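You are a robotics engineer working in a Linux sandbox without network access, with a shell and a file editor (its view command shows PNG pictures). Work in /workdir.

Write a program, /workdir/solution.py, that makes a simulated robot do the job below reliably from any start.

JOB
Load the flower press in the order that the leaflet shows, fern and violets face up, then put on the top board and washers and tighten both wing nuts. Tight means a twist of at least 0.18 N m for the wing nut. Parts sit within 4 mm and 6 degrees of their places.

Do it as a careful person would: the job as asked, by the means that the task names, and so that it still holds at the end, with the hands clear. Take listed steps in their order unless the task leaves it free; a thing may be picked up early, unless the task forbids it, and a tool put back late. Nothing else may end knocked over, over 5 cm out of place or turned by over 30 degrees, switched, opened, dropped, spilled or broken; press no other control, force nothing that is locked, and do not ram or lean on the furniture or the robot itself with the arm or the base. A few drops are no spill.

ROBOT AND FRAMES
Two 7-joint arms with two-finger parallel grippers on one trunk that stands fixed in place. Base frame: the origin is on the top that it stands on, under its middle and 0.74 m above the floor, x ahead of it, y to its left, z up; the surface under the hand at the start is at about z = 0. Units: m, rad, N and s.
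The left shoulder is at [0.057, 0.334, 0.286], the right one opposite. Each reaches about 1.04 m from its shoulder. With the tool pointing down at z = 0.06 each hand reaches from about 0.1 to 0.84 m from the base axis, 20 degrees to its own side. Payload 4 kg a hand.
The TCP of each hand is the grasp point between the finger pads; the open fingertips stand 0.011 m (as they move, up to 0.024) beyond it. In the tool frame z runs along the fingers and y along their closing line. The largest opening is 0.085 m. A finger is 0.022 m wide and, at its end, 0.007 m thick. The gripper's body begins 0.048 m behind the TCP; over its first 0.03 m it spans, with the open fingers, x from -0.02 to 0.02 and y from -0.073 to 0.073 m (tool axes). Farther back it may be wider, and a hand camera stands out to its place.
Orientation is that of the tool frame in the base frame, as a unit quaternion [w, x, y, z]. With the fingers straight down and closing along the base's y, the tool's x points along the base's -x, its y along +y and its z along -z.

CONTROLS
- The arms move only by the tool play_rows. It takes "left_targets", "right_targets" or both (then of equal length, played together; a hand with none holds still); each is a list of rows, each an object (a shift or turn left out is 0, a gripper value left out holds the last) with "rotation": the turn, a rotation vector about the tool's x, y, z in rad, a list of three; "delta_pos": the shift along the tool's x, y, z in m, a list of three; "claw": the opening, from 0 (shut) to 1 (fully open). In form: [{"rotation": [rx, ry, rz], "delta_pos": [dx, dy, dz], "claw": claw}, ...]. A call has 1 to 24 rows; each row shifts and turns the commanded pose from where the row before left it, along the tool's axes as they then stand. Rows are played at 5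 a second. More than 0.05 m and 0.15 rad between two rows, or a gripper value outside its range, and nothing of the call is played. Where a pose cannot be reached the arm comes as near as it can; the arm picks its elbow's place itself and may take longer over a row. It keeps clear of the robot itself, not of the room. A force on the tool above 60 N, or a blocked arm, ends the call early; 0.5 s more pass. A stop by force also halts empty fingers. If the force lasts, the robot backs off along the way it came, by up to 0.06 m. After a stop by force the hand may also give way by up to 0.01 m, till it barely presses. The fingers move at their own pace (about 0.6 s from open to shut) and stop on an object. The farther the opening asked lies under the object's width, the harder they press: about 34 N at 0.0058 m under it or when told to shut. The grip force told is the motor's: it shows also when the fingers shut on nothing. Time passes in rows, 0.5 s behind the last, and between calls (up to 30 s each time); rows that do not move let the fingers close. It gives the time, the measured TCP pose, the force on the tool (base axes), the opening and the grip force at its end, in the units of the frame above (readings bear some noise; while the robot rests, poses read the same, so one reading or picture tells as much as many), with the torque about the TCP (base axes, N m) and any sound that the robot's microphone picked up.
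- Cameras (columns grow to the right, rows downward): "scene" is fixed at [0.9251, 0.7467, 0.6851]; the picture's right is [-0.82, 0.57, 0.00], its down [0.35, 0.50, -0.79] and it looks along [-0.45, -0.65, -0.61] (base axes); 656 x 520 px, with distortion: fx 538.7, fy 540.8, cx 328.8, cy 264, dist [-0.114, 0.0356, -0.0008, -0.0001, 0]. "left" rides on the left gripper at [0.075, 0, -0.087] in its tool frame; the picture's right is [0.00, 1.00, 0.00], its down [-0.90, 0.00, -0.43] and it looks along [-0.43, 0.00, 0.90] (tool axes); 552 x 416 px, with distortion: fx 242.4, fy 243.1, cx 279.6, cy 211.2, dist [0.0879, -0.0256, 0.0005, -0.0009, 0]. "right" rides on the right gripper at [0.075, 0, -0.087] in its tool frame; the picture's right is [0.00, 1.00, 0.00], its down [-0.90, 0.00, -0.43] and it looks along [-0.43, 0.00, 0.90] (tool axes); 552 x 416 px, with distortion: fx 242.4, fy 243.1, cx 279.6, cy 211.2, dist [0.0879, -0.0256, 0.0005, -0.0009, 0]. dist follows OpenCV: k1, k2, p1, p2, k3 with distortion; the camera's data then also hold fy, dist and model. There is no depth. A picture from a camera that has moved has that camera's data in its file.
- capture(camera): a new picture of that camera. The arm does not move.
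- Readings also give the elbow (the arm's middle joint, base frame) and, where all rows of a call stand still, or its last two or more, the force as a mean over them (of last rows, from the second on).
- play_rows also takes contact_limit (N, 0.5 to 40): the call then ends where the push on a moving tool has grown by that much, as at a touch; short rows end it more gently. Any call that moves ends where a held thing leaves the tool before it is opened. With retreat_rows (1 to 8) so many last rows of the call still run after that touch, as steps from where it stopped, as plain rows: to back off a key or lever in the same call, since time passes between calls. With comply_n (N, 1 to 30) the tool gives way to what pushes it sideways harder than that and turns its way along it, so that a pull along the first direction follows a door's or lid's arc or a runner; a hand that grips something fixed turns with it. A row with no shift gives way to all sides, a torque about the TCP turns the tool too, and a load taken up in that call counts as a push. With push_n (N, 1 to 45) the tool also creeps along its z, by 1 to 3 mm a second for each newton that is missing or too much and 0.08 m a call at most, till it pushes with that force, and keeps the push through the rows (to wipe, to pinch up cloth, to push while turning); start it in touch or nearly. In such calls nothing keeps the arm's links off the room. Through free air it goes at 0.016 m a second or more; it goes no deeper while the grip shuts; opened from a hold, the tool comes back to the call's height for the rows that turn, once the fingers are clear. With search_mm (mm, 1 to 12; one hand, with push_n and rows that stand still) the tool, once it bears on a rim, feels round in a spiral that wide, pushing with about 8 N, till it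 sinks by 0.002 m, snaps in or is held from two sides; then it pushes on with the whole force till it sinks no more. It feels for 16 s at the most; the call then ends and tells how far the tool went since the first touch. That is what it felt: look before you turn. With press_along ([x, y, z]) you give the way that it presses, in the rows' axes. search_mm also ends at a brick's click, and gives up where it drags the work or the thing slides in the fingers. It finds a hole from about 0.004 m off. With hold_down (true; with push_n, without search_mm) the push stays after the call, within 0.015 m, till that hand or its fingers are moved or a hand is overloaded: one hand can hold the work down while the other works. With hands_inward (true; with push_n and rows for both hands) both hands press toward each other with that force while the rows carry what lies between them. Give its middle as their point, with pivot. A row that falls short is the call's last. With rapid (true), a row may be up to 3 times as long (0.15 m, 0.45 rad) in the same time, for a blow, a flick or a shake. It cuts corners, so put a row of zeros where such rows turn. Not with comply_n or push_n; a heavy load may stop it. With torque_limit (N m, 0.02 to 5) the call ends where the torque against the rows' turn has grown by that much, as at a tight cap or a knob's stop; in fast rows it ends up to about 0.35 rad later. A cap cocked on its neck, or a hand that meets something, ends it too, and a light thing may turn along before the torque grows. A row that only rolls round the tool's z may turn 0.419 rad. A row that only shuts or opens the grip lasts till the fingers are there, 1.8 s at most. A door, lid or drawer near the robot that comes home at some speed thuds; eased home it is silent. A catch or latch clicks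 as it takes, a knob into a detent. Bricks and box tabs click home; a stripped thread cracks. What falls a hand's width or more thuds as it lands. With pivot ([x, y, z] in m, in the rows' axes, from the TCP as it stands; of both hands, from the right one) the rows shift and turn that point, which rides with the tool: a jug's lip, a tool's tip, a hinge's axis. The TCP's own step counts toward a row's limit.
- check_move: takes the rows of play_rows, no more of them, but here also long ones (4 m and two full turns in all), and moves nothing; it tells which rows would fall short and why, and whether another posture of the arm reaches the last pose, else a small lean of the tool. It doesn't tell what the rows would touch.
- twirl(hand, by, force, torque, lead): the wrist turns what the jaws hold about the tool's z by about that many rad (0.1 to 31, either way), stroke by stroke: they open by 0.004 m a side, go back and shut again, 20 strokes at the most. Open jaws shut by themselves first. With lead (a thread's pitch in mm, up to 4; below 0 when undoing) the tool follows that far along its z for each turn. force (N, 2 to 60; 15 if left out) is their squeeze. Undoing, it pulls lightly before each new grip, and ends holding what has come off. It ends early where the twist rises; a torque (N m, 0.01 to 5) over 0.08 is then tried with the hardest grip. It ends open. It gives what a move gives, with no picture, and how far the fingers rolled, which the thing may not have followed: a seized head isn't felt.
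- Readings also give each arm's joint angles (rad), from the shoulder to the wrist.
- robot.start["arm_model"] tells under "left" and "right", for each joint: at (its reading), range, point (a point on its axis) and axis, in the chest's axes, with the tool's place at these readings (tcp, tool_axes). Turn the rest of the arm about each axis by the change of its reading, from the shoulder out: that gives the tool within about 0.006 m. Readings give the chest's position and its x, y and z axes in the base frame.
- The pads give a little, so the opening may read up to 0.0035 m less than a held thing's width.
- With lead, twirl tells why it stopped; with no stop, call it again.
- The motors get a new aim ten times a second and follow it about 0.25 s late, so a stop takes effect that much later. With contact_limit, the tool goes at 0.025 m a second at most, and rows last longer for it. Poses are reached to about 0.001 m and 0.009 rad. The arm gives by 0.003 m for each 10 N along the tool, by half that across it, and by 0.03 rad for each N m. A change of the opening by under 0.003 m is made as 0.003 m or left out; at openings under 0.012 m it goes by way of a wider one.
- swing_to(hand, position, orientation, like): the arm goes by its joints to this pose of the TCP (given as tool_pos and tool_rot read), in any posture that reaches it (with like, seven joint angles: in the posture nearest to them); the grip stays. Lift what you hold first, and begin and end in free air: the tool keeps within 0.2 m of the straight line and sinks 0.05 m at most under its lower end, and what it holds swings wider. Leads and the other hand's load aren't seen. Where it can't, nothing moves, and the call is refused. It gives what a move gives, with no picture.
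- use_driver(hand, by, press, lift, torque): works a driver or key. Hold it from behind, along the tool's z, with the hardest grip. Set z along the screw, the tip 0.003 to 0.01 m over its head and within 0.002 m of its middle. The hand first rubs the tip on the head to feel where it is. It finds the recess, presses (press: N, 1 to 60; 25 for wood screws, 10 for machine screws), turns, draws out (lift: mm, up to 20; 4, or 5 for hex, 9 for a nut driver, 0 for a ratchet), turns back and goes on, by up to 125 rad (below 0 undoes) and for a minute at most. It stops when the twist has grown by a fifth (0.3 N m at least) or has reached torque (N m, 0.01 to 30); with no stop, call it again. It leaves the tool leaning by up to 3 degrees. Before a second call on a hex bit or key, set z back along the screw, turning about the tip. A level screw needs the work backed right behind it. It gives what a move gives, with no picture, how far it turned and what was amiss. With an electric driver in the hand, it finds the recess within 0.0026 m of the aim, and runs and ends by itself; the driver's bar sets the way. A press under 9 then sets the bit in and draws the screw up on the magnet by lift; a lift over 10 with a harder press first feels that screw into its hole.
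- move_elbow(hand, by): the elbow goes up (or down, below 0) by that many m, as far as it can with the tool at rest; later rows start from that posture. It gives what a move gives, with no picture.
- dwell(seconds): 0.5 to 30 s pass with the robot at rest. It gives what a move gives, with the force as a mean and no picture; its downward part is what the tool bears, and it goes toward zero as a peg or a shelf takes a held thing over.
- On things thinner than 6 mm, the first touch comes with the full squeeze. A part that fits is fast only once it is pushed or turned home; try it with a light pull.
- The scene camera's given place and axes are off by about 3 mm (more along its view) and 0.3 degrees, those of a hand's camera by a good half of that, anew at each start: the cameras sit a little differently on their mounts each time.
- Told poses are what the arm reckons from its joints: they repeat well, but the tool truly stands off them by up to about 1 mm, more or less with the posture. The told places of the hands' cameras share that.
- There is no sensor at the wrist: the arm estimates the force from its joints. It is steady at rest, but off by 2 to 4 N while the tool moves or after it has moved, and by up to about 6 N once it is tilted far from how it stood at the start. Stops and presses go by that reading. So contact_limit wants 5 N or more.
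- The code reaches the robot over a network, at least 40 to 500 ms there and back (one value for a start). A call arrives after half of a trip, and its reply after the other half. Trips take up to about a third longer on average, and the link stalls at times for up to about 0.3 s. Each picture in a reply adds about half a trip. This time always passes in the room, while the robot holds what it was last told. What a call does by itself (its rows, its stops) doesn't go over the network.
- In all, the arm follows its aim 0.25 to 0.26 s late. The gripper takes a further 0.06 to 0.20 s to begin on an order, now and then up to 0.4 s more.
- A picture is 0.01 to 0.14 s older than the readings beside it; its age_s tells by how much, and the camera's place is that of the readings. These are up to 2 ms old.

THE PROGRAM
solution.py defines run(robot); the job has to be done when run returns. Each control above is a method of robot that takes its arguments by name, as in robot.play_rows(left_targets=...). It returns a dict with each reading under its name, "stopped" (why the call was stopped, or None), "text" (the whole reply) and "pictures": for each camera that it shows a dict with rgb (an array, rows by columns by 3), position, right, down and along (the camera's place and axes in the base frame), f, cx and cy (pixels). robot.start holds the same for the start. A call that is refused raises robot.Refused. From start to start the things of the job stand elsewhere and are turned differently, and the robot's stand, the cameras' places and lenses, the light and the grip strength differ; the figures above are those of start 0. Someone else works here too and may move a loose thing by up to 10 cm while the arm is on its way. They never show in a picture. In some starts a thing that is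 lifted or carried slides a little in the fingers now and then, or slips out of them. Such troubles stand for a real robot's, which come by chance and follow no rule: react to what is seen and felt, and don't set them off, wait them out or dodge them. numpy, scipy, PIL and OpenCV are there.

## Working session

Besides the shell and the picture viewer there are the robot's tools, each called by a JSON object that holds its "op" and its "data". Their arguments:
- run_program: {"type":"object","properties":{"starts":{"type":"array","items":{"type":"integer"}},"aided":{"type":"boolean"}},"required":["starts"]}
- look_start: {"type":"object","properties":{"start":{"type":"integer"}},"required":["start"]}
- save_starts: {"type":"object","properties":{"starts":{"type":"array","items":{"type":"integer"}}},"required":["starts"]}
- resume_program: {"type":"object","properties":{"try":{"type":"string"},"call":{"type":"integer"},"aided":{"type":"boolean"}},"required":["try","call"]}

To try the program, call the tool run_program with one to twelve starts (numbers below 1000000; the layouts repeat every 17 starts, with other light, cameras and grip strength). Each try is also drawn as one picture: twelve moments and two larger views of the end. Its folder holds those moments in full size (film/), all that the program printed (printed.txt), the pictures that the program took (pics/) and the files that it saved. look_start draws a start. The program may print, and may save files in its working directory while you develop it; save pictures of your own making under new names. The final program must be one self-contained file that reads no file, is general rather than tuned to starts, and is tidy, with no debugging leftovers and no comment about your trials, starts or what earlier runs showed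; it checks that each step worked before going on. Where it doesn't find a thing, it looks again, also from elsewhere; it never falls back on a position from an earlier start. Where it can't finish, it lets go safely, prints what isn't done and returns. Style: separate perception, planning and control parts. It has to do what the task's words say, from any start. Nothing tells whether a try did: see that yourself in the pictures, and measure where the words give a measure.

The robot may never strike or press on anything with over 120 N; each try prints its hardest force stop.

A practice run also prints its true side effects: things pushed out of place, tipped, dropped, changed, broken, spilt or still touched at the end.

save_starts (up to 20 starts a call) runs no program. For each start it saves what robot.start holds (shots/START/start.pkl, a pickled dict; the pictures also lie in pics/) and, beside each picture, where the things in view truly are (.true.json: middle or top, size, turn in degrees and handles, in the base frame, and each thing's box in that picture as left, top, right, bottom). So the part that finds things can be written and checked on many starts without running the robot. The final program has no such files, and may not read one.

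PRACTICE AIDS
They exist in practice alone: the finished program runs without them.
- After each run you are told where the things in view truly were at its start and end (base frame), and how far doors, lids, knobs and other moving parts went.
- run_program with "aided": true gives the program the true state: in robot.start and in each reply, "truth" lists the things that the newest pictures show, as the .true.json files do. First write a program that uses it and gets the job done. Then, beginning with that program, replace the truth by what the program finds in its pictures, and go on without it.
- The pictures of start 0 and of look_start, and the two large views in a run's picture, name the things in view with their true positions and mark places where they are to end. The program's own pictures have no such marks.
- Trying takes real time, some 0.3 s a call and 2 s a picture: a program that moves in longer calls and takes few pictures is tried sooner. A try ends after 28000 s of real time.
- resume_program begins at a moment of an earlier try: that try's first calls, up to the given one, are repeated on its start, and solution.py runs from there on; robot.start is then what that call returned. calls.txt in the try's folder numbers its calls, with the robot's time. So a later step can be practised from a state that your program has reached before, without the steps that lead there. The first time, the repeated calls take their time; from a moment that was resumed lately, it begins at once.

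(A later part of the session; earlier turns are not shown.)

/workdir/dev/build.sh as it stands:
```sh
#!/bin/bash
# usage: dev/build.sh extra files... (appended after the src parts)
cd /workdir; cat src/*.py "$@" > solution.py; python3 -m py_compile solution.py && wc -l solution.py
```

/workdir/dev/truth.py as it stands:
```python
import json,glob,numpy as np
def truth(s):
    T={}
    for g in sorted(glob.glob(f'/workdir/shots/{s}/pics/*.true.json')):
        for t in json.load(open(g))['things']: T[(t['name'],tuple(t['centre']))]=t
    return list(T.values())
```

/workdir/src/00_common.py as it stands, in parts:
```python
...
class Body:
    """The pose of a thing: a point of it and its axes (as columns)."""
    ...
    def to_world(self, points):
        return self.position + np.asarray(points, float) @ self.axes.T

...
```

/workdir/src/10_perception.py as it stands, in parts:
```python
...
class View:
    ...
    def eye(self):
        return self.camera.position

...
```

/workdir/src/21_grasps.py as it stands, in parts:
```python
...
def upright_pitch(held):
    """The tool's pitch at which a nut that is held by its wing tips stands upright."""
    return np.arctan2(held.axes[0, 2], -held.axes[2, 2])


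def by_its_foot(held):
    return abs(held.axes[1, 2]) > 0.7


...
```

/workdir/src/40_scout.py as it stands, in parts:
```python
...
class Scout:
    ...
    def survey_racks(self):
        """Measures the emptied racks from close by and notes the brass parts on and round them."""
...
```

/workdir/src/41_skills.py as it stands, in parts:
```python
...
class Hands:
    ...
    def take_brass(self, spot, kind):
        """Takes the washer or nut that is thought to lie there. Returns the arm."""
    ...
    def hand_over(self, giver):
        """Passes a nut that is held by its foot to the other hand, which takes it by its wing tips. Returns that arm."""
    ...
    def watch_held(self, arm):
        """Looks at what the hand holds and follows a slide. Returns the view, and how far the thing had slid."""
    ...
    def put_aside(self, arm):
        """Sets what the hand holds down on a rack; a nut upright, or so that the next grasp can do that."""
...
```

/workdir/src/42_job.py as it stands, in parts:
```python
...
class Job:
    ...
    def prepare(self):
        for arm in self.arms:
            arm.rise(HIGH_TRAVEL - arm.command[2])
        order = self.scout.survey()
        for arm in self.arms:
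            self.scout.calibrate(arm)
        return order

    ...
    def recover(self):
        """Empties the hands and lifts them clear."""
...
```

```bash
cd /workdir && cat src/11_brass.py && sed -n 1,215p src/10_perception.py
```

```text
# ======================================================================================
# Perception: the brass parts
# ======================================================================================

def ring(radius, height, count=20):
    angles = np.linspace(0, 2 * np.pi, count, endpoint=False)
    return np.column_stack([radius * np.cos(angles), radius * np.sin(angles), np.full(count, height)])


def wing(side):
    return np.array([(side * out, y * WING_THICKNESS / 2, up) for out, up in WING_OUTLINE for y in (-1, 1)])


# Convex pieces, then both mouths of the bore. A part's own point is the middle of its foot.
BRASS_SHAPES = {"wing nut": [np.vstack([ring(HUB_RADIUS, 0), ring(HUB_RADIUS, HUB_HEIGHT)]), wing(1), wing(-1),
                             ring(NUT_BORE, 0), ring(NUT_BORE, HUB_HEIGHT)],
                "washer": [np.vstack([ring(WASHER_RADIUS, 0, 32), ring(WASHER_RADIUS, WASHER_THICKNESS, 32)]),
                           ring(WASHER_BORE, 0), ring(WASHER_BORE, WASHER_THICKNESS)],
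                "stud": [np.vstack([ring(STUD_RADIUS, -0.015), ring(STUD_RADIUS, -0.001), ring(0.0022, 0)]),
                         ring(1e-5, 0), ring(1e-5, 0)]}
BRASS_CORNERS = {kind: np.vstack(shape) for kind, shape in BRASS_SHAPES.items()}
BRASS_MIDDLE = {"wing nut": 0.0085 * UP, "washer": WASHER_THICKNESS / 2 * UP, "stud": -0.007 * UP}


def middle_of(part):
    return part.to_world(BRASS_MIDDLE[part.kind])


def brass_evidence(view, distance):
    """For each pixel, from -1 to 1, whether it shows brass: yellower than what is round it, or glaring."""
    window = int(0.02 * view.focal[0] / distance) * 2 + 1
    around = tone_of(cv2.medianBlur(view.rgb.astype(np.uint8), window).astype(np.float32)) - view.cast
    tones = view.tones
    yellow = (tones[..., 1] - 0.40 - 0.5 * np.clip(around[..., 1], 0, 0.45)) / 0.2
    yellow = np.minimum(yellow, np.minimum(tones[..., 0] + 0.1, 0.9 - tones[..., 0]) / 0.1)
    glare = np.minimum.reduce([(tones[..., 2] - around[..., 2] - 0.18) / 0.1, (view.rgb[..., 1] - 200) / 20,
                               (0.115 - tones[..., 0]) / 0.04])
    return np.clip(np.maximum(yellow, glare), -1, 1)


def steel_evidence(view, distance):
    """For each pixel, from -1 to 1, whether it shows steel rather than the top board's red wood."""
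    window = int(0.012 * view.focal[0] / distance) * 2 + 1
    wood = tone_of(cv2.medianBlur(view.rgb.astype(np.uint8), window).astype(np.float32)) - view.cast
    grey = (0.55 * wood[..., 0] - view.tones[..., 0]) / 0.06
    return np.clip(np.minimum(grey, np.maximum(0.0, (view.tones[..., 2] - wood[..., 2] + 0.3) / 0.5)), -1, 1)


def find_brass(view, leaflet, height=0.012):
    """Places at that height where the view shows a brass thing of about a washer's or a nut's size."""
    distance = (view.eye[2] - height) / max(-view.camera.axes[2, 2], 0.5)
    brass = cv2.morphologyEx((brass_evidence(view, distance) > 0).astype(np.uint8), cv2.MORPH_CLOSE, np.ones((3, 3)))
    count, labels, stats, centres = cv2.connectedComponentsWithStats(brass)
    plain = view.share("table", "rack", *LAYER_SIZE)
    spots = []
    for label in range(1, count):
        ray = view.ray(centres[label])
        if ray[2] > -0.2 or stats[label, cv2.CC_STAT_AREA] < 10:
            continue
        point = view.eye + ray * (height - view.eye[2]) / ray[2]
        size = view.pixel_size(point)
        area = stats[label, cv2.CC_STAT_AREA] * size ** 2
        length = 2 * cv2.minEnclosingCircle(np.argwhere(labels == label).astype(np.float32))[1] * size
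        around = point + np.vstack([ring(0.028, 0), ring(0.04, 0)])
        if (30e-6 < area < 750e-6 and length < 0.055 and in_plain_sight(view, leaflet, point[None])[0]
                and (WORK_AREA[0] < point[:2]).all() and (point[:2] < WORK_AREA[1]).all()):
            kind = "washer" if length < 0.024 else "wing nut"
            score = pixel_values(plain, view.project(around)).mean() * min(1.0, area / 120e-6)
            spots.append(Body(point - BRASS_MIDDLE[kind], np.eye(3), kind, score))
    return spots


class Patch:
    """The enlarged evidence for brass round one point of a view, to compare silhouettes with."""
    ZOOM = 2

    def __init__(self, view, point, metal=brass_evidence):
        self.view = view
        self.scale = view.pixel_size(point) / self.ZOOM
        half = int(0.030 / self.scale)
        self.corner = view.project(point) - half / self.ZOOM
        pixels = self.corner + np.stack(np.meshgrid(*[np.arange(2 * half) / self.ZOOM] * 2), axis=-1)
        evidence = metal(view, view.camera.to_local(point)[2])
        self.seen = view.inside(pixels) & (pixel_values(view.hidden, pixels) == 0)
        self.evidence = (pixel_values(evidence, pixels) * self.seen).astype(np.float32)
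        labels, count = ndimage.label(ndimage.binary_closing(self.evidence > 0, iterations=3))
        nearness = np.exp(-0.5 * ((pixels - view.project(point)) ** 2).sum(axis=-1) * (self.ZOOM * self.scale / 0.008) ** 2)
        self.blob = labels == (1 + np.argmax(ndimage.sum(nearness, labels, range(1, count + 1))) if count else -1)
        self.ray = view.ray(pixels[self.blob].mean(axis=0) if count else view.project(point))

    def silhouette(self, part):
        corners = (self.view.project(part.to_world(BRASS_CORNERS[part.kind])) - self.corner) * self.ZOOM
        *pieces, mouth, far_mouth = np.split(corners.astype(np.float32),
                                             np.cumsum([len(piece) for piece in BRASS_SHAPES[part.kind]])[:-1])
        mask = np.zeros(self.evidence.shape, np.uint8)
        for piece in pieces:
            cv2.fillConvexPoly(mask, np.int32(16 * cv2.convexHull(piece) + 0.5), 1, shift=4)
        area, opening = cv2.intersectConvexConvex(mouth, far_mouth)
        if area > 4:
            cv2.fillConvexPoly(mask, np.int32(16 * opening + 0.5), 0, shift=4)
        return mask

    def support(self, part):
        """The evidence within the part's silhouette, in square millimetres."""
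        return float(np.vdot(self.evidence, self.silhouette(part))) * (1000 * self.scale) ** 2

    def evidence_at(self, points):
        return pixel_values(self.evidence, (self.view.project(points) - self.corner) * self.ZOOM)

    def overlap(self, part):
        mask = (self.silhouette(part) > 0) & self.seen
        return (mask & (self.evidence > 0)).sum() / max((mask | self.blob & self.seen).sum(), 1)


def refine_brass(patches, guess, spread, tries=400):
    """Fits a brass part's silhouettes; spread is how far guess may be off. The score is their overlap."""
    free, middle = spread > 0, BRASS_MIDDLE[guess.kind]

    def posed(values):
        change = np.eye(6)[free].T @ values
        return guess.moved(middle + change[:3], change[3:]).moved(-middle, np.zeros(3))

    def score(values):
        part = posed(values)
        return sum(patch.support(part) for patch in patches) - 0.7 * ((values / spread[free]) ** 2).sum()

    values = np.zeros(free.sum())
    for size in (1.0, -0.4):
        steps = size * np.minimum(spread, np.repeat([0.0015, 0.15], 3))[free]
        values, _ = climb(score, values, steps, tries // 2)
    part = posed(values)
    part.score = np.mean([patch.overlap(part) for patch in patches])
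    return part


def follow_brass(view, guess):
    """A held brass part in one view, which tells nothing of its distance; a turn counts only if it is plain."""
    patch = Patch(view, middle_of(guess))
    slid, turned = (refine_brass([patch], guess, np.repeat([0.003, spread], 3)) for spread in (0.0, 0.25))
    part = turned if patch.support(turned) > patch.support(slid) + 25 else slid
    ray = unit(middle_of(guess) - view.eye)
    part.position = part.position - ray * (ray @ (middle_of(part) - middle_of(guess)))
    return part


def fit_brass(views, point):
    """Tells whether a washer or a wing nut lies near this point, and how, from two or more views."""
    patches = [Patch(view, point) for view in views]
    across = [np.eye(3) - np.outer(patch.ray, patch.ray) for patch in patches]
    level = 0.002 * np.outer(UP, UP)
    middle = np.linalg.solve(sum(across) + level, sum(a @ view.eye for a, view in zip(across, views)) + level @ point)

    def placed(kind, axes):
        return Body(middle - axes @ BRASS_MIDDLE[kind], axes, kind)

    def support(part):
        return sum(patch.support(part) for patch in patches)

    washer = refine_brass(patches, placed("washer", np.eye(3)), np.array([0.005, 0.005, 0.005, 0.05, 0.05, 0]))
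    if washer.score > 0.8:
        return washer
    stances = [Rotation.from_euler("ZXZ", [azimuth, tilt, roll], degrees=True).as_matrix()
               for tilt in (0, 30, 60, 75, 90, 110, 130, 155, 180)
               for azimuth in np.arange(0, 360, 18 / max(np.sin(np.radians(tilt)), 0.05))
               for roll in ((-40, -20, 0, 20, 40) if 50 < tilt < 140 else range(0, 180, 15))]
    guesses = []
    for guess in sorted((placed("wing nut", axes) for axes in stances), key=support, reverse=True)[:60]:
        if len(guesses) < 5 and all(guess.axes[:, 2] @ other.axes[:, 2] < np.cos(0.45) for other in guesses):
            guesses.append(guess)
    loose = np.repeat([0.005, 0.5], 3)
    nut = max((refine_brass(patches, guess, loose, 240) for guess in guesses), key=support)
    if nut.tilt < 0.3:
        nut, loose = placed("wing nut", turn_z(nut.yaw)), loose * [1, 1, 1, 0, 0, 1]
    return max(washer, refine_brass(patches, nut, loose), key=lambda part: part.score)


# ======================================================================================
# Perception: pictures and colours
# ======================================================================================

# A tone is log(red / green), log(green / blue) and the mean log brightness.
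MATERIALS = [("table", 0.15, 0.26, 4.98), ("rack", 0.01, 0.02, 4.62), ("wood", 0.27, 0.16, 4.38),
             ("vent card", 0.26, 0.43, 4.90), ("cover blotter", 0.03, 0.05, 5.40),
             ("fern blotter", -0.19, 0.34, 5.06), ("fern blotter", -0.33, 0.42, 4.35),
             ("violet blotter", 0.29, -0.05, 5.28), ("violet blotter", 0.30, -0.50, 4.55),
             ("brass", 0.27, 0.85, 4.40), ("dark", 0.06, 0.10, 3.20)]
MATERIAL_TONES = np.array([row[1:] for row in MATERIALS], np.float32)
TONE_SPREAD = np.array([0.05, 0.06, 0.24], np.float32)
WORK_AREA = np.array([[-0.10, -0.70], [0.95, 0.70]])


def tone_of(colours):
    logs = np.log(colours + 4)
    return np.stack([logs[..., 0] - logs[..., 1], logs[..., 1] - logs[..., 2], logs.mean(axis=-1)], axis=-1)


def material_costs(tones):
    return (((tones[..., None, :] - MATERIAL_TONES) / TONE_SPREAD) ** 2).sum(axis=-1)


def material_of(kind):
    return "wood" if kind in ("top board", "press base", "closed press") else kind


def pixel_values(image, pixels):
    flat = pixels.reshape(-1, 2).astype(np.float32)
    padded = np.resize(flat, (-(-len(flat) // 1024), 1024, 2))
    values = cv2.remap(image, padded, None, cv2.INTER_LINEAR, borderMode=cv2.BORDER_REPLICATE)
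    return values.reshape(-1, *image.shape[2:])[:len(flat)].reshape(*pixels.shape[:-1], *image.shape[2:])


class View:
    """A picture with the place of its camera and, for a hand's camera, of the tool."""

    def __init__(self, picture):
        self.rgb = picture["rgb"].astype(np.float32)
        self.camera = Body(np.array(picture["position"], float),
                           np.column_stack([picture[axis] for axis in ("right", "down", "along")]))
        self.focal = np.array([picture["f"], picture.get("fy", picture["f"])])
        self.centre = np.array([picture["cx"], picture["cy"]])
        self.distortion = np.array(picture.get("dist", np.zeros(5)), float)
        self.hidden = np.zeros(self.rgb.shape[:2], np.uint8)
        self.tool = None

    @property
    def eye(self):
        return self.camera.position

    def project(self, points, camera=None):
        local = (camera or self.camera).to_local(points)
        flat = np.clip(local[..., :2] / np.maximum(local[..., 2:], 1e-3), -1.35, 1.35)
        x, y = flat[..., 0], flat[..., 1]
        k1, k2, p1, p2, k3 = self.distortion
        r2 = x * x + y * y
        scale = 1 + r2 * (k1 + r2 * (k2 + r2 * k3)) + 2 * (p1 * y + p2 * x)
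        return np.stack([x * scale + p2 * r2, y * scale + p1 * r2], axis=-1) * self.focal + self.centre

    def ray(self, pixel):
        flat = cv2.undistortPoints(((pixel - self.centre) / self.focal).reshape(1, 1, 2), np.eye(3), self.distortion)
        return self.camera.axes @ unit(np.append(flat[0, 0], 1.0))

    def inside(self, pixels, margin=1):
        return ((pixels >= margin) & (pixels <= np.array(self.rgb.shape[1::-1]) - 1 - margin)).all(axis=-1)

    def sees(self, points, margin=1):
        """Whether the points are in the picture and not behind what is known to hide them."""
        pixels = self.project(points)
        seen = self.inside(pixels, margin) & (self.camera.to_local(points)[..., 2] > 0.02)
        return seen & (pixel_values(self.hidden, pixels) == 0)

    def pixel_size(self, point):
        return self.camera.to_local(point)[2] / self.focal[0]

    def behind(self, *things):
        """This view, with what lies behind these convex things (given by their corners) left out."""
        view = copy.copy(self)
        mask = np.zeros_like(self.hidden)
        for corners in things:
            cv2.fillConvexPoly(mask, cv2.convexHull(self.project(corners).round().astype(np.int32)), 255)
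        view.hidden = self.hidden | cv2.dilate(mask, np.ones((5, 5)))
        return view

    @cached_property
    def cast(self):
        """How the tones in this picture differ from the usual ones, judged by what stands on the table."""
        ground = ground_grid(0.012, 0.0).reshape(-1, 3)
        ground = ground[self.sees(ground) & (np.linalg.norm(ground - [0.45, 0, 0], axis=1) < 0.55)]
        cast = np.zeros(3, np.float32)
        tones = tone_of(pixel_values(self.rgb, self.project(ground))) if len(ground) else np.zeros((0, 3))
        for _ in range(6):
            nearest = material_costs(tones - cast).argmin(axis=1)
            plain = nearest < 2
            if plain.sum() > 20:
                cast = np.median(tones[plain] - MATERIAL_TONES[nearest[plain]], axis=0).astype(np.float32)
        return cast

    @cached_property
    def tones(self):
        return tone_of(cv2.GaussianBlur(self.rgb, (0, 0), 0.7)) - self.cast

    @cached_property
    def shares(self):
        costs = material_costs(self.tones)
        odds = np.exp(-0.5 * (costs - costs.min(axis=-1, keepdims=True)))
        return odds / odds.sum(axis=-1, keepdims=True)

    def share(self, *materials):
        """For each pixel, how surely it shows one of these materials."""
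        return self.shares[..., [row[0] in materials for row in MATERIALS]].sum(axis=-1)

    def share_at(self, points, *materials):
        points = points[self.sees(points)]
        return pixel_values(self.share(*materials), self.project(points)).mean() if len(points) else 0.0


def finger_parts(gap):
    """The corners of the fingers' pads and links, in tool axes."""
    tip, inner = fingertip_depth(gap), gap / 2
    pad = [(x, inner + y, tip + z) for x in (-0.011, 0.011)
           for y, z in ((0, 0), (0.007, 0), (0, -0.038), (0.014, -0.034))]
    link = [(x, y, z) for x in (-0.019, 0.019)
            for y, z in ((inner + 0.002, tip - 0.040), (inner + 0.016, tip - 0.034), (0.012, -0.070),
                         (inner + 0.034, tip - 0.055), (0.070, -0.070))]
    palm = [(x, y, z) for x, z in ((0.019, -0.048), (-0.019, -0.048), (0.037, -0.078)) for y in (0, 0.035)]
    return [np.array(part) * [1, side, 1] for part in (pad, link, palm) for side in (1, -1)]


def ground_grid(step, height):
    x, y = np.meshgrid(*(np.arange(low, high, step) for low, high in WORK_AREA.T))
    return np.stack([x, y, np.full_like(x, height)], axis=-1)


# ======================================================================================
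# Perception: the leaflet
# ======================================================================================

PANEL_PITCH = np.array([0.0803, -0.0873])
FIRST_PANEL = np.array([-0.1605, 0.2265])
PANEL_SLOPE = -0.3                  # of the layers that the panels show
PRINTED_TONES = {"vent card": (0.27, 0.55, -0.50), "cover blotter": (0.0, 0.04, -0.12),
                 "fern blotter": (-0.25, 0.28, -0.45), "violet blotter": (0.28, -0.08, -0.42),
                 "top board": (0.25, 0.08, -1.05)}          # against the paper


def panel_middle(index):
    return FIRST_PANEL + PANEL_PITCH * [index % 5, index // 5]


def leaflet_pattern(step):
    """Points on the leaflet with the brightness that its print has there."""
    def at(u, v):
        return int(1000 * u + 500 * LEAFLET_WIDTH), int(1000 * v)

    sheet = np.ones(at(LEAFLET_WIDTH / 2, LEAFLET_LENGTH)[::-1], np.float32)
    cv2.rectangle(sheet, at(-0.195, 0.274), at(0.016, 0.295), 0.6, -1)
    cv2.rectangle(sheet, at(0.047, 0.018), at(0.195, 0.074), 0.25, -1)
    cv2.line(sheet, at(-0.080, 0.060), at(0.0, 0.036), 0.25, 40)
    for index in range(11):
        u, v = panel_middle(index)
        cv2.line(sheet, at(u - 0.022, v - 0.005), at(u + 0.022, v - 0.019), 0.6, 25)
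    u, v = (grid.ravel() for grid in np.meshgrid(np.arange(step / 2, LEAFLET_WIDTH, step),
                                                 np.arange(step / 2, LEAFLET_LENGTH, step)))
    brightness = pixel_values(cv2.GaussianBlur(sheet, (0, 0), 450 * step), 1000 * np.column_stack([u, v]))
    return np.column_stack([u - LEAFLET_WIDTH / 2, v, 0 * u]), unit(brightness - brightness.mean())


def leaflet_at(x, y, yaw):
    return Body(np.array([x, y, 0.0]), turn_z(yaw) @ turn([np.pi / 2 - LEAFLET_LEAN, 0, 0]), "leaflet")


def find_leaflet(view):
    """The leaflet's pose, with the likeness of the picture to its print as the score."""
    def likeness(feet, yaw, pattern, grey):
        pixels = view.project(feet[:, None] + leaflet_at(0, 0, yaw).to_world(pattern[0]))
        values = pixel_values(grey, pixels)
        paper = np.minimum(1, np.median(values, axis=1) / 100)
        return unit(values - values.mean(axis=1, keepdims=True)) @ pattern[1] * view.inside(pixels).mean(axis=1) * paper

    grey = view.rgb.mean(axis=2) / np.exp(view.cast[2])
    feet = ground_grid(0.02, 0.0).reshape(-1, 3)
    feet = feet[view.inside(view.project(feet + 0.1 * UP)) & (np.linalg.norm(feet - [0.4, 0, 0], axis=1) < 0.5)]
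    blurred, coarse, guesses = cv2.GaussianBlur(grey, (0, 0), 0.010 * view.focal[0]), leaflet_pattern(0.028), []
    for yaw in np.radians(np.arange(0, 360, 10)):
        facing = feet[unit(view.eye - feet) @ leaflet_at(0, 0, yaw).axes[:, 2] > 0.25]
        if len(facing):
            scores = likeness(facing, yaw, coarse, blurred)
            guesses += [(scores[i], *facing[i, :2], yaw) for i in np.argsort(-scores)[:3]]
    sharp, fine, best = cv2.GaussianBlur(grey, (0, 0), 1.5), leaflet_pattern(0.008), Body.level(0, 0, 0, 0)
    for _, *guess in sorted(guesses, reverse=True)[:12]:
        guess, score = climb(lambda p: likeness(np.array([[p[0], p[1], 0]]), p[2], fine, sharp)[0],
                             np.array(guess), np.array([0.012, 0.012, 0.08]), 120)
        if score > best.score:
            best = leaflet_at(*guess)
            best.score = score
    return best


def read_leaflet(view, leaflet, kinds):
    """Orders these layers as the panels show them. Also tells how badly the worst panel matches."""
    def tone_along(middle, reach, shift):
        along = np.linspace(-reach, reach, 21)
        spots = np.vstack([middle + np.column_stack([along, PANEL_SLOPE * along + shift + across])
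                           for across in (-0.0015, 0.0, 0.0015)])
        return tone_of(pixel_values(view.rgb, view.project(leaflet.to_world(np.c_[spots, 0 * spots[:, 0]]))).mean(0))

    def costs_at(shift):
        tones = np.array([tone_along(panel_middle(index), 0.022, shift) - tone_along(panel_middle(index), 0.010, 0.020)
                          for index in range(1, len(kinds) + 1)])
        return np.linalg.norm((tones[:, None] - [PRINTED_TONES[kind] for kind in kinds]) / [0.1, 0.13, 0.25], axis=-1)
```

```bash
cd /workdir && sed -n 215,430p src/10_perception.py; cat dev/env.py dev/mkstate.py
```

```text
        return np.linalg.norm((tones[:, None] - [PRINTED_TONES[kind] for kind in kinds]) / [0.1, 0.13, 0.25], axis=-1)

    readings = []
    for costs in map(costs_at, np.linspace(-0.004, 0.004, 9)):
        panels, chosen = linear_sum_assignment(costs)
        readings.append((costs[panels, chosen].sum(), [kinds[i] for i in chosen], costs[panels, chosen].max()))
    return min(readings)[1:]


def climb(score, start, steps, tries):
    """Maximises score from start by the simplex method. Returns the place and its score."""
    result = minimize(lambda x: -score(start + x * steps), np.zeros(len(start)), method="Nelder-Mead",
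                      options={"initial_simplex": np.eye(len(start) + 1, len(start), -1), "maxfev": tries,
                               "xatol": 0.02, "fatol": np.inf})
    return start + result.x * steps, -result.fun


# ======================================================================================
# Perception: the boxes, which are the press base, the layers and the racks
# ======================================================================================

BOX_SIZE = {**LAYER_SIZE, "press base": BASE_SIZE, "closed press": BASE_SIZE, "rack": RACK_SIZE}
LYING = np.array([0.02, 0.02, 0, 0, 0, 0.2])        # how far a pose may be off, for each freedom
HELD = np.array([0.006, 0.0005, 0.003, 0.01, 0.08, 0.01])
ANYHOW = np.array([0.02, 0.02, 0.01, 0.15, 0.15, 0.2])
BLOOM = 0.27                        # bright areas look this many pixels too wide
MOUNT_SPREAD = np.array([0.0012, 0.0012, 0.004, 0.002, 0.002, 0.002])


def in_plain_sight(view, leaflet, points):
    """Whether the view shows these points, with neither the fingers nor the leaflet in front of them."""
    if leaflet is None:
        return view.sees(points)
    near, far = leaflet.to_local(view.eye), leaflet.to_local(points)
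    crossing = near + (far - near) * (near[2] / np.where(far[..., 2:] == near[2], 1e-9, near[2] - far[..., 2:]))
    on_sheet = np.abs(crossing[..., :2] - [0, LEAFLET_LENGTH / 2]) < np.array([LEAFLET_WIDTH, LEAFLET_LENGTH]) / 2 + 0.006
    return view.sees(points) & ~(on_sheet.all(axis=-1) & (near[2] * far[..., 2] < 0))


def find_boxes(view, leaflet, kind, top, count, under=()):
    """The likeliest places for a level box of this kind, with its top at that height, under these materials."""
    step, size = 0.005, np.array(BOX_SIZE[kind])
    ground = ground_grid(step, top)
    materials = (material_of(kind), *under)
    evidence = np.where(in_plain_sight(view, leaflet, ground),
                        pixel_values(view.share(*materials), view.project(ground)), 0.3)
    half = int(np.hypot(*size[:2]) / 2 / step) + 6
    offsets = np.stack(np.meshgrid(*[np.arange(-half, half + 1) * step] * 2), axis=-1)
    yaws, scores = np.radians(np.arange(0, 180, 5)), []
    for yaw in yaws:
        excess = (np.abs(offsets @ turn_z(yaw)[:2, :2]) - size[:2] / 2).max(axis=-1)
        within, around = (excess < 0) & (excess > -0.035), (excess > 0.003) & (excess < 0.022)
        scores.append(cv2.filter2D(evidence, -1, within / within.sum() - around / around.sum(),
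                                   borderType=cv2.BORDER_CONSTANT))
    best, best_yaw, found = np.max(scores, axis=0), yaws[np.argmax(scores, axis=0)], []
    while len(found) < count and best.max() > 0.25:
        peak = np.unravel_index(best.argmax(), best.shape)
        found.append(Body.level(*ground[peak][:2], top, best_yaw[peak], kind, best[peak]))
        best[(np.abs(found[-1].to_local(ground)[..., :2]) < size[:2] * 0.7).all(axis=-1)] = 0
    return found


def corners_of(body):
    """The corners of a box, whose own point is the middle of its top, or of a brass part."""
    if body.kind in BRASS_CORNERS:
        return body.to_world(BRASS_CORNERS[body.kind])
    return body.to_world(np.array(list(itertools.product((-0.5, 0.5), (-0.5, 0.5), (-1, 0)))) * BOX_SIZE[body.kind])


def box_outline(kind, eye):
    """Points on the outline that a box shows to the eye, with the outward direction at each.

    The top board's sides merge with its shadow, so only its top face counts. The closed press has
    the sides of its base and the ends of its top board.
    """
    size, points, outward = BOX_SIZE[kind], [], []
    bevel = 0.001 if size is BASE_SIZE else 0.0
    for axis, sign in itertools.product((0, 1), (1, -1)):
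        side = np.zeros((24 if axis else 12, 3))
        side[:, axis] = sign * size[axis] / 2
        side[:, 1 - axis] = np.linspace(-1, 1, len(side)) * (size[1 - axis] / 2 - 0.005)
        side[:, 2] = bevel - size[2] if sign * eye[axis] > size[axis] / 2 and kind != "top board" else -bevel
        if kind == "closed press" and axis == 0:
            side[:, 1:] = side[:, 1:] * [0.6, 0] + [0, FULL_STACK]
        points.append(side)
        outward.append(np.tile(sign * np.eye(3)[axis], (len(side), 1)))
    return np.vstack(points), np.vstack(outward)


@dataclass
class Edges:
    """Where points of a box's outline were found in a view."""
    view: View
    points: np.ndarray
    on_end: np.ndarray
    pixels: np.ndarray
    normals: np.ndarray
    weights: np.ndarray

    def misses(self, body, camera=None):
        return ((self.view.project(body.to_world(self.points), camera) - self.pixels) * self.normals).sum(axis=1)


def find_edges(view, body, reach):
    """Searches across the expected outline, within reach, for the edge of the box's own colour."""
    points, outward = box_outline(body.kind, body.to_local(view.eye))
    seen = view.sees(body.to_world(points), 3)
    points, outward = points[seen], outward[seen]
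    if len(points) < 8:
        return None
    pixels = view.project(body.to_world(points))
    along = unit(view.project(body.to_world(points + 0.001 * np.cross(UP, outward))) - pixels)
    normals = along[:, ::-1] * [1, -1]
    normals *= np.sign(((view.project(body.to_world(points + 0.001 * outward)) - pixels) * normals).sum(axis=1))[:, None]

    span = max(2.0, reach / view.pixel_size(body.position))
    offsets = np.arange(-span - 4, span + 4, 0.5)
    lines = pixels[:, None] + offsets[:, None] * normals[:, None]
    colours = np.mean([pixel_values(view.rgb, lines + aside * along[:, None]) for aside in (-1.5, -0.5, 0.5, 1.5)], 0)
    inner = body.to_world(np.maximum(points, [-1, -1, 0]) - 0.005 * outward)
    inner = inner[view.sees(inner)] if view.sees(inner).sum() > 4 else inner
    own = np.median(tone_of(pixel_values(view.rgb, view.project(inner))), axis=0)
    difference = tone_of(colours) - own
    alike = np.exp(-0.5 * ((difference / [0.09, 0.11, 0.45]) ** 2).sum(axis=-1))
    if BOX_SIZE[body.kind] is BASE_SIZE:
        alike[difference[..., 2] < -0.15] = 1.0     # its shaded sides
    slope = np.linalg.norm(ndimage.gaussian_filter1d(colours, 1.2, axis=1, order=1), axis=-1)
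    merit = (slope * np.roll(alike, 5, axis=1) * (1 - 0.7 * np.roll(alike, -5, axis=1))
             * (slope >= ndimage.maximum_filter1d(slope, 3, axis=1)) * np.exp(-0.5 * (offsets / span) ** 2))
    rows, best = np.arange(len(points)), merit[:, 5:-5].argmax(axis=1) + 5
    before, peak, after = (slope[rows, best + shift] for shift in (-1, 0, 1))
    found = offsets[best] + np.clip(0.25 * (after - before) / np.maximum(2 * peak - before - after, 1e-6), -0.5, 0.5)
    found += BLOOM * np.sign((colours[rows, best + 4] - colours[rows, best - 4]).sum(axis=1))
    return Edges(view, points, outward[:, 0] != 0, pixels + found[:, None] * normals, normals,
                 np.minimum(1.0, merit[rows, best] / 1.2))


def best_change(misses, spread, tolerance):
    """The change of the freedoms that best cancels misses(change), heeding their spread and not strays."""
    free = spread > 0

    def change(scaled):
        return np.eye(len(spread))[free].T @ scaled * spread

    def residuals(scaled):
        errors, weights = misses(change(scaled))
        return np.concatenate([weights * np.sign(errors) * np.sqrt(np.log1p((errors / tolerance) ** 2)), scaled])

    return change(least_squares(residuals, np.zeros(free.sum()), method="lm", diff_step=None, xtol=1e-4).x)


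def fit_box(views, guess, spread=LYING, reach=0.012):
    """Fits a box to its outline in these views. The score is the part of the outline that was found."""
    body, edges = guess, []
    for stage in (1.0, 0.6, 0.3, 0.1):
        edges = [found for found in (find_edges(view, body, reach * stage) for view in views) if found]
        if not edges:
            return Body(guess.position, guess.axes, guess.kind, 0.0)
        weights = np.concatenate([found.weights for found in edges])
        change = best_change(lambda c: (np.concatenate([found.misses(guess.moved(c[:3], c[3:])) for found in edges]),
                                        weights), spread, 0.4 + 2.5 * stage)
        body = guess.moved(change[:3], change[3:])
    hits = np.concatenate([(np.abs(found.misses(body)) < 1.2) * found.weights for found in edges])
    on_end = np.concatenate([found.on_end for found in edges])
    body.score = min(hits[part].sum() / max(part.sum(), least) for part, least in ((on_end, 8), (~on_end, 14)))
    return body


def lies_at(view, expected):
    """Whether the view shows this box within a few millimetres of where it is expected."""
    box = fit_box([view], expected, np.array([0.004, 0.004, 0.003, 0.015, 0.06, 0.04]), 0.006)
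    error = np.abs(corners_of(box) - corners_of(expected)).max(axis=0)
    return bool(box.score > 0.5 and has_its_colour(view, box) and (error < [0.004, 0.004, 0.005]).all())


def has_its_colour(view, body):
    size = BOX_SIZE[body.kind]
    rim = [(u * size[0], side * (size[1] / 2 - 0.005), 0) for u in np.linspace(-0.46, 0.46, 15) for side in (1, -1)]
    materials = (body.kind, "rack") if body.kind == "cover blotter" else (material_of(body.kind),)
    return view.share_at(body.to_world(rim), *materials) > 0.5


def recognise_box(views, leaflet, guess, spread=LYING, under=()):
    """The box that was last known to be at guess, also if it has been moved a little; else None."""
    def attempts():
        yield guess
        nearby = find_boxes(views[0], leaflet, guess.kind, guess.position[2], 3, under)
        yield from (box for box in nearby if np.linalg.norm(box.position - guess.position) < 0.14)

    for attempt in attempts():
        box = fit_box(views, attempt, spread)
        if box.score > 0.55 and has_its_colour(views[0], box):
            return box
    return None


def fit_mount(views, press):
    """How a hand's camera sits off its told place, from views of the press base from several sides."""
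    mount = np.zeros(6)
    body = press
    told = [view.camera for view in views]
    for reach in (0.004, 0.002, 0.001):
        edges = [find_edges(view, body, reach) for view in views]
        weights = np.concatenate([found.weights for found in edges])

        def misses(change):
            moved = press.moved(change[:3], change[3:6])
            return np.concatenate([found.misses(moved, camera.moved(change[6:9], change[9:]))
                                   for found, camera in zip(edges, told)]), weights

        change = best_change(misses, np.concatenate([LYING + [0, 0, 0.0005, 0, 0, 0], MOUNT_SPREAD]), 0.4 + 300 * reach)
        body, mount = press.moved(change[:3], change[3:6]), change[6:]
        for view, camera in zip(views, told):
            view.camera = camera.moved(mount[:3], mount[3:])
    return mount
import glob,sys,pickle,time
sys.path.insert(0,'/workdir/dev')
exec(''.join(open(f).read() for f in sorted(glob.glob('/workdir/src/*.py'))))
from sheet import tile
from truth import truth
np.set_printoptions(precision=2,suppress=True,linewidth=200)
def hand_view(pic,gap=0.085):
    v=View(pic); v.gap=gap
    m=Body(CAMERA_OFFSET,np.column_stack([[0,1,0],unit(np.array([-0.9017,0,-0.4324])),unit(np.array([-0.4324,0,0.9017]))]))
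    ax=v.camera.axes@m.axes.T; v.tool=Body(v.camera.position-ax@CAMERA_OFFSET,ax); return v
def draw_box(im,view,b,col=(0,255,0),k=1):
    pts,_=box_outline(b.kind,b.to_local(view.eye))
    for p in view.project(b.to_world(pts)): cv2.circle(im,tuple(((p+0.5)*k-0.5).round().astype(int).tolist()),1,col,-1)
_L={}
def load(run):
    if run not in _L: _L[run]=pickle.load(open(f'/workdir/runs/{run}/log.pkl','rb'))
    return _L[run]
def lv(run,i):
    e=load(run)[i]; cam=e[0]; v=View(e[1]['pictures'][cam])
    if cam=='scene': v.info={}; v.truth=e[1].get('truth'); return v
    d=e[3]; v.tool=Body(*d['tool']); v.camera=v.camera.moved(d['mount'][:3],d['mount'][3:])
    v=v.behind(*(v.tool.to_world(p) for p in finger_parts(d['gap']))); v.info=d; v.rd=e[2]; v.truth=e[1].get('truth'); v.cam=cam
    v.held=Body(*d['held']) if d['held'] else None
    v.press=Body(*d['press'],'press base') if d['press'] else None
    return v
def up(v,k=2): return cv2.resize(np.clip(v.rgb,0,255).astype(np.uint8),None,fx=k,fy=k,interpolation=cv2.INTER_CUBIC)
def save(im,name='dev/a.png'): cv2.imwrite('/workdir/'+name,im[...,::-1])
def F(x): return f"<{x.kind} {np.round(x.position*1000,1)} y{np.degrees(x.yaw):.1f} t{np.degrees(x.tilt):.1f} s{x.score:.2f}>" if x is not None else 'None'
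def tr(v,name): return [t for t in (v.truth or []) if t['name']==name]
def show_edges(v,body,reach=0.006,k=2):
    im=up(v,k); im[cv2.resize(v.hidden,im.shape[1::-1],interpolation=cv2.INTER_NEAREST)>0,2]=200
    e=find_edges(v,body,reach); draw_box(im,v,body,k=k)
    if e:
        for p,w in zip(e.pixels,e.weights): cv2.circle(im,tuple(((p+0.5)*k-0.5).round().astype(int).tolist()),2,(255,int(255*(1-w)),0),-1)
    return im
def crop(v,parts,centre=None,half=0.03,n=300):
    c=v.project(centre if centre is not None else middle_of(parts[0])); s=v.pixel_size(centre if centre is not None else middle_of(parts[0])); z=n/(2*half/s)
    pix=c+ (np.stack(np.meshgrid(*[np.arange(n)]*2),-1)-n/2)/z
    im=cv2.remap(np.clip(v.rgb,0,255).astype(np.uint8),pix[...,0].astype(np.float32),pix[...,1].astype(np.float32),cv2.INTER_CUBIC)
    im=np.clip(255*(im/255.)**0.7,0,255).astype(np.uint8)
    for part,col in zip(parts,[(0,255,0),(0,255,255),(255,0,255)]):
        for piece in BRASS_SHAPES[part.kind]:
            q=((v.project(part.to_world(piece))-c)*z+n/2).astype(np.float32)
            cv2.polylines(im,[np.int32(cv2.convexHull(q)*16)],True,col,1,cv2.LINE_AA,4)
    return im
def layout_of(s,stack=True):
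    T=truth(s); L=Layout()
    t=[t for t in T if 'base' in t['name']][0]; L.press=Body.level(*t['centre'][:2],0.02,np.radians(t['yaw']),'press base')
    st=pickle.load(open(f'/workdir/shots/{s}/start.pkl','rb')); v=View(st['pictures']['scene']); L.leaflet=find_leaflet(v)
    for t in T:
        if 'rack' in t['name']:
            r=Body.level(*t['centre'][:2],RACK_SIZE[2],np.radians(t['yaw']),'rack')
            if sum(r.to_local(q['centre'])[0] for q in T if q['name'] in LAYER_SIZE and np.linalg.norm(r.position-q['centre'])<0.17)<0: r.axes=r.axes@turn_z(np.pi)
            L.racks.append(r)
    if stack: L.stack=['vent card','fern blotter','cover blotter','vent card','violet blotter','cover blotter','vent card','top board']
    return L
import pickle,sys
S=pickle.load(open(f'/workdir/runs/{sys.argv[1]}/states.pkl','rb'))
open('/workdir/dev/state.py','w').write('\nSTATE='+repr(S[int(sys.argv[2])]).replace('np.float64','float').replace('np.True_','True').replace('np.False_','False')+'\n')
```

```bash
cd /workdir && cat > dev/exp3.py <<'EOF'

_free=free_spots
def main_right(robot):
    global free_spots
    free_spots=lambda layout,others,across=None,height=0.0:[s for s in [(rack.to_world([-0.095,y,0]),rack.yaw) for rack in layout.racks for y in (-0.125,-0.06,0,0.06,0.125)] if all(np.linalg.norm(s[0]-p)>0.055 for p in others)]
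    job=Job(robot); job.prepare(); job.scout.survey_racks(); hands=job.hands
    lying=[np.array(t['centre']) for t in robot.start['truth'] if t['name']=='wing nut' and t['tilt']>30]
    for at in lying:
        job.scout.brass[:]=[b for b in job.scout.brass if np.linalg.norm((b.position-at)[:2])>0.025]
        spot=Body(at*[1,1,0]+[0,0,0.003],np.eye(3),'wing nut'); job.scout.brass.append(spot)
        try:
            for k in range(4):
                arm=hands.take_brass(spot,'wing nut'); p=upright_pitch(arm.held); foot=by_its_foot(arm.held)
                print('foot' if foot else f'tip {round(np.degrees(p))}',arm.gap,end='; ')
                if foot:
                    arm=hands.hand_over(arm); p=upright_pitch(arm.held); print('over',arm.gap,end='; '); hands.watch_held(arm)
                hands.put_aside(arm); spot=job.scout.brass[-1]
                if abs(p)<0.4: break
        except Trouble as e:
            print('T',e); job.recover()
G['main']=main_right
EOF
dev/build.sh dev/trace.py dev/exp3.py && python3 dev/lint.py | tail -5
```

```text
2310 solution.py
undefined set()
unused {'ROW_ROLL', 'THREAD_PITCH'}
unknown attrs {'turn_tight'}
long lines 18
```

{"op": "run_program", "data": {"starts": [3,0,8,9], "aided": true}}

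```text
start 3: the program ran to its end; ended at 105 s after 62 calls; force stops 0; side effects: none; picture: runs/023_start3/film.png
truly, at the start (base frame, m): press base middle [0.45, -0.02, 0.032], turned 90.0 degrees; vent card middle [0.598, -0.289, 0.016], turned 80.0 degrees; fern blotter middle [0.431, 0.245, 0.015], turned 96.0 degrees; cover blotter middle [0.437, -0.26, 0.015], turned 80.0 degrees; vent card middle [0.356, -0.246, 0.016], turned 80.0 degrees; violet blotter middle [0.518, -0.274, 0.015], turned 80.0 degrees; cover blotter middle [0.595, 0.263, 0.015], turned 96.0 degrees; vent card middle [0.513, 0.254, 0.016], turned 96.0 degrees; top board middle [0.35, 0.237, 0.02], turned 96.0 degrees; washer middle [0.414, -0.392, 0.015], turned 80.0 degrees; washer middle [0.418, 0.379, 0.015], turned 96.0 degrees; wing nut middle [0.515, -0.401, 0.013], turned 78.0 degrees; wing nut middle [0.497, 0.387, 0.016], turned -174.0 degrees; right sheet rack middle [0.469, 0.276, 0.009], turned 96.0 degrees; left sheet rack middle [0.473, -0.293, 0.009], turned 80.0 degrees; flower press leaflet middle [0.17, -0.014, 0.133], turned 92.0 degrees
truly, at the end (base frame, m): press base middle [0.45, -0.02, 0.032], turned 90.0 degrees; vent card middle [0.598, -0.289, 0.016], turned 80.0 degrees; fern blotter middle [0.431, 0.245, 0.015], turned 96.0 degrees; cover blotter middle [0.437, -0.26, 0.015], turned 80.0 degrees; vent card middle [0.356, -0.246, 0.016], turned 80.0 degrees; violet blotter middle [0.518, -0.274, 0.015], turned 80.0 degrees; cover blotter middle [0.595, 0.263, 0.015], turned 96.0 degrees; vent card middle [0.513, 0.254, 0.016], turned 96.0 degrees; top board middle [0.35, 0.237, 0.02], turned 96.0 degrees; washer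 middle [0.414, -0.392, 0.015], turned 80.0 degrees; washer middle [0.418, 0.379, 0.015], turned 96.0 degrees; wing nut middle [0.516, -0.394, 0.013], turned -139.0 degrees; wing nut middle [0.497, 0.387, 0.016], turned -174.0 degrees; left sheet rack middle [0.473, -0.293, 0.009], turned 80.0 degrees
foot 0.0168; T the wing nut does not sit in the fingers as it should
robot time 104.8 cpu 7 pics 14

start 0: the program ran to its end; ended at 104 s after 68 calls; force stops 0; side effects: none; picture: runs/023_start0/film.png
truly, at the start (base frame, m): press base middle [0.45, 0.08, 0.032], turned 90.0 degrees; vent card middle [0.584, -0.146, 0.016], turned 92.0 degrees; fern blotter middle [0.439, 0.335, 0.015], turned 97.0 degrees; cover blotter middle [0.42, -0.152, 0.015], turned 92.0 degrees; vent card middle [0.338, -0.156, 0.016], turned 92.0 degrees; violet blotter middle [0.502, -0.149, 0.015], turned 92.0 degrees; cover blotter middle [0.601, 0.356, 0.015], turned 97.0 degrees; vent card middle [0.52, 0.345, 0.016], turned 97.0 degrees; top board middle [0.357, 0.324, 0.02], turned 97.0 degrees; washer middle [0.426, -0.286, 0.015], turned 92.0 degrees; washer middle [0.422, 0.468, 0.015], turned 97.0 degrees; wing nut middle [0.496, -0.302, 0.013], turned 64.0 degrees; wing nut middle [0.502, 0.478, 0.016], turned -173.0 degrees; left sheet rack middle [0.462, -0.177, 0.009], turned 92.0 degrees; right sheet rack middle [0.476, 0.366, 0.009], turned 97.0 degrees; flower press leaflet middle [0.175, -0.016, 0.133], turned 92.0 degrees
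truly, at the end (base frame, m): press base middle [0.45, 0.08, 0.032], turned 90.0 degrees; vent card middle [0.584, -0.146, 0.016], turned 92.0 degrees; fern blotter middle [0.439, 0.335, 0.015], turned 97.0 degrees; cover blotter middle [0.42, -0.152, 0.015], turned 92.0 degrees; vent card middle [0.338, -0.156, 0.016], turned 92.0 degrees; violet blotter middle [0.502, -0.149, 0.015], turned 92.0 degrees; cover blotter middle [0.601, 0.356, 0.015], turned 97.0 degrees; vent card middle [0.52, 0.345, 0.016], turned 97.0 degrees; top board middle [0.357, 0.324, 0.02], turned 97.0 degrees; washer middle [0.426, -0.286, 0.015], turned 92.0 degrees; washer middle [0.422, 0.468, 0.015], turned 97.0 degrees; wing nut middle [0.526, -0.271, 0.013], turned -80.0 degrees; wing nut middle [0.502, 0.478, 0.016], turned -173.0 degrees; left sheet rack middle [0.462, -0.177, 0.009], turned 92.0 degrees; flower press leaflet middle [0.175, -0.016, 0.133], turned 92.0 degrees
foot 0.0168; T the wing nut does not sit in the fingers as it should
robot time 104.1 cpu 7 pics 14

start 8: the program ran to its end; ended at 102 s after 65 calls; force stops 0; side effects: none; picture: runs/023_start8/film.png
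truly, at the start (base frame, m): press base middle [0.426, -0.018, 0.032], turned 110.0 degrees; vent card middle [0.374, -0.245, 0.016], turned 45.0 degrees; fern blotter middle [0.604, 0.223, 0.015], turned 40.0 degrees; cover blotter middle [0.258, -0.129, 0.015], turned 45.0 degrees; vent card middle [0.2, -0.071, 0.016], turned 45.0 degrees; violet blotter middle [0.316, -0.187, 0.015], turned 45.0 degrees; cover blotter middle [0.71, 0.097, 0.015], turned 40.0 degrees; vent card middle [0.657, 0.16, 0.016], turned 40.0 degrees; top board middle [0.552, 0.286, 0.02], turned 40.0 degrees; washer middle [0.164, -0.225, 0.015], turned 45.0 degrees; washer middle [0.707, 0.308, 0.015], turned 40.0 degrees; wing nut middle [0.215, -0.327, 0.007], turned -93.0 degrees; wing nut middle [0.759, 0.247, 0.016], turned 130.0 degrees; flower press leaflet middle [0.274, 0.24, 0.133], turned 45.0 degrees; left sheet rack middle [0.269, -0.177, 0.009], turned 45.0 degrees; right sheet rack middle [0.651, 0.208, 0.009], turned 40.0 degrees
truly, at the end (base frame, m): press base middle [0.426, -0.018, 0.032], turned 110.0 degrees; vent card middle [0.374, -0.245, 0.016], turned 45.0 degrees; fern blotter middle [0.604, 0.223, 0.015], turned 40.0 degrees; cover blotter middle [0.258, -0.129, 0.015], turned 45.0 degrees; vent card middle [0.2, -0.071, 0.016], turned 45.0 degrees; violet blotter middle [0.316, -0.187, 0.015], turned 45.0 degrees; cover blotter middle [0.71, 0.097, 0.015], turned 40.0 degrees; vent card middle [0.657, 0.16, 0.016], turned 40.0 degrees; top board middle [0.552, 0.286, 0.02], turned 40.0 degrees; washer middle [0.164, -0.225, 0.015], turned 45.0 degrees; washer middle [0.707, 0.308, 0.015], turned 40.0 degrees; wing nut middle [0.197, -0.341,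 0.006], turned -80.0 degrees; wing nut middle [0.759, 0.247, 0.016], turned 130.0 degrees; left sheet rack middle [0.269, -0.177, 0.009], turned 45.0 degrees
T the left arm was stopped: it fell short
^^^^^^^^^^^^^^^^^^^^^^^^^^^^^^^^^^^
  File "solution.py", line 1406, in go
    raise Trouble(f"the {self.name} arm was stopped: {stopped}")
<run_path>.Trouble: the left arm was stopped: it fell short

robot time 102.0 cpu 12 pics 19

start 9: the program ran to its end; ended at 166 s after 114 calls; force stops 0; side effects: none; picture: runs/023_start9/film.png
truly, at the start (base frame, m): press base middle [0.45, 0.08, 0.032], turned 90.0 degrees; vent card middle [0.596, -0.163, 0.016], turned 88.0 degrees; fern blotter middle [0.439, 0.325, 0.015], turned 93.0 degrees; cover blotter middle [0.432, -0.158, 0.015], turned 88.0 degrees; vent card middle [0.35, -0.156, 0.016], turned 88.0 degrees; violet blotter middle [0.514, -0.161, 0.015], turned 88.0 degrees; cover blotter middle [0.602, 0.335, 0.015], turned 93.0 degrees; vent card middle [0.52, 0.33, 0.016], turned 93.0 degrees; top board middle [0.357, 0.32, 0.02], turned 93.0 degrees; washer middle [0.429, -0.292, 0.015], turned 88.0 degrees; washer middle [0.432, 0.459, 0.015], turned 93.0 degrees; wing nut middle [0.469, -0.33, 0.007], turned -115.0 degrees; wing nut middle [0.39, 0.48, 0.008], turned -9.0 degrees; left sheet rack middle [0.472, -0.186, 0.009], turned 88.0 degrees; right sheet rack middle [0.478, 0.354, 0.009], turned 93.0 degrees; flower press leaflet middle [0.183, 0.013, 0.133], turned 95.0 degrees
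truly, at the end (base frame, m): press base middle [0.45, 0.08, 0.032], turned 90.0 degrees; vent card middle [0.596, -0.163, 0.016], turned 88.0 degrees; fern blotter middle [0.439, 0.325, 0.015], turned 93.0 degrees; cover blotter middle [0.431, -0.158, 0.015], turned 88.0 degrees; vent card middle [0.35, -0.156, 0.016], turned 88.0 degrees; violet blotter middle [0.518, -0.16, 0.015], turned 90.0 degrees; cover blotter middle [0.602, 0.335, 0.015], turned 93.0 degrees; vent card middle [0.52, 0.33, 0.016], turned 93.0 degrees; top board middle [0.357, 0.32, 0.02], turned 93.0 degrees; washer middle [0.429, -0.292, 0.015], turned 88.0 degrees; washer middle [0.432, 0.459, 0.015], turned 93.0 degrees; wing nut middle [0.472, -0.153, 0.012], turned -32.0 degrees; wing nut middle [0.531, -0.284, 0.016], turned 52.0 degrees; left sheet rack middle [0.472, -0.186, 0.009], turned 88.0 degrees
foot 0.0172; T the wing nut slipped out of the right hand
foot 0.0172; over 0.0359; robot time 165.8 cpu 13 pics 23
```

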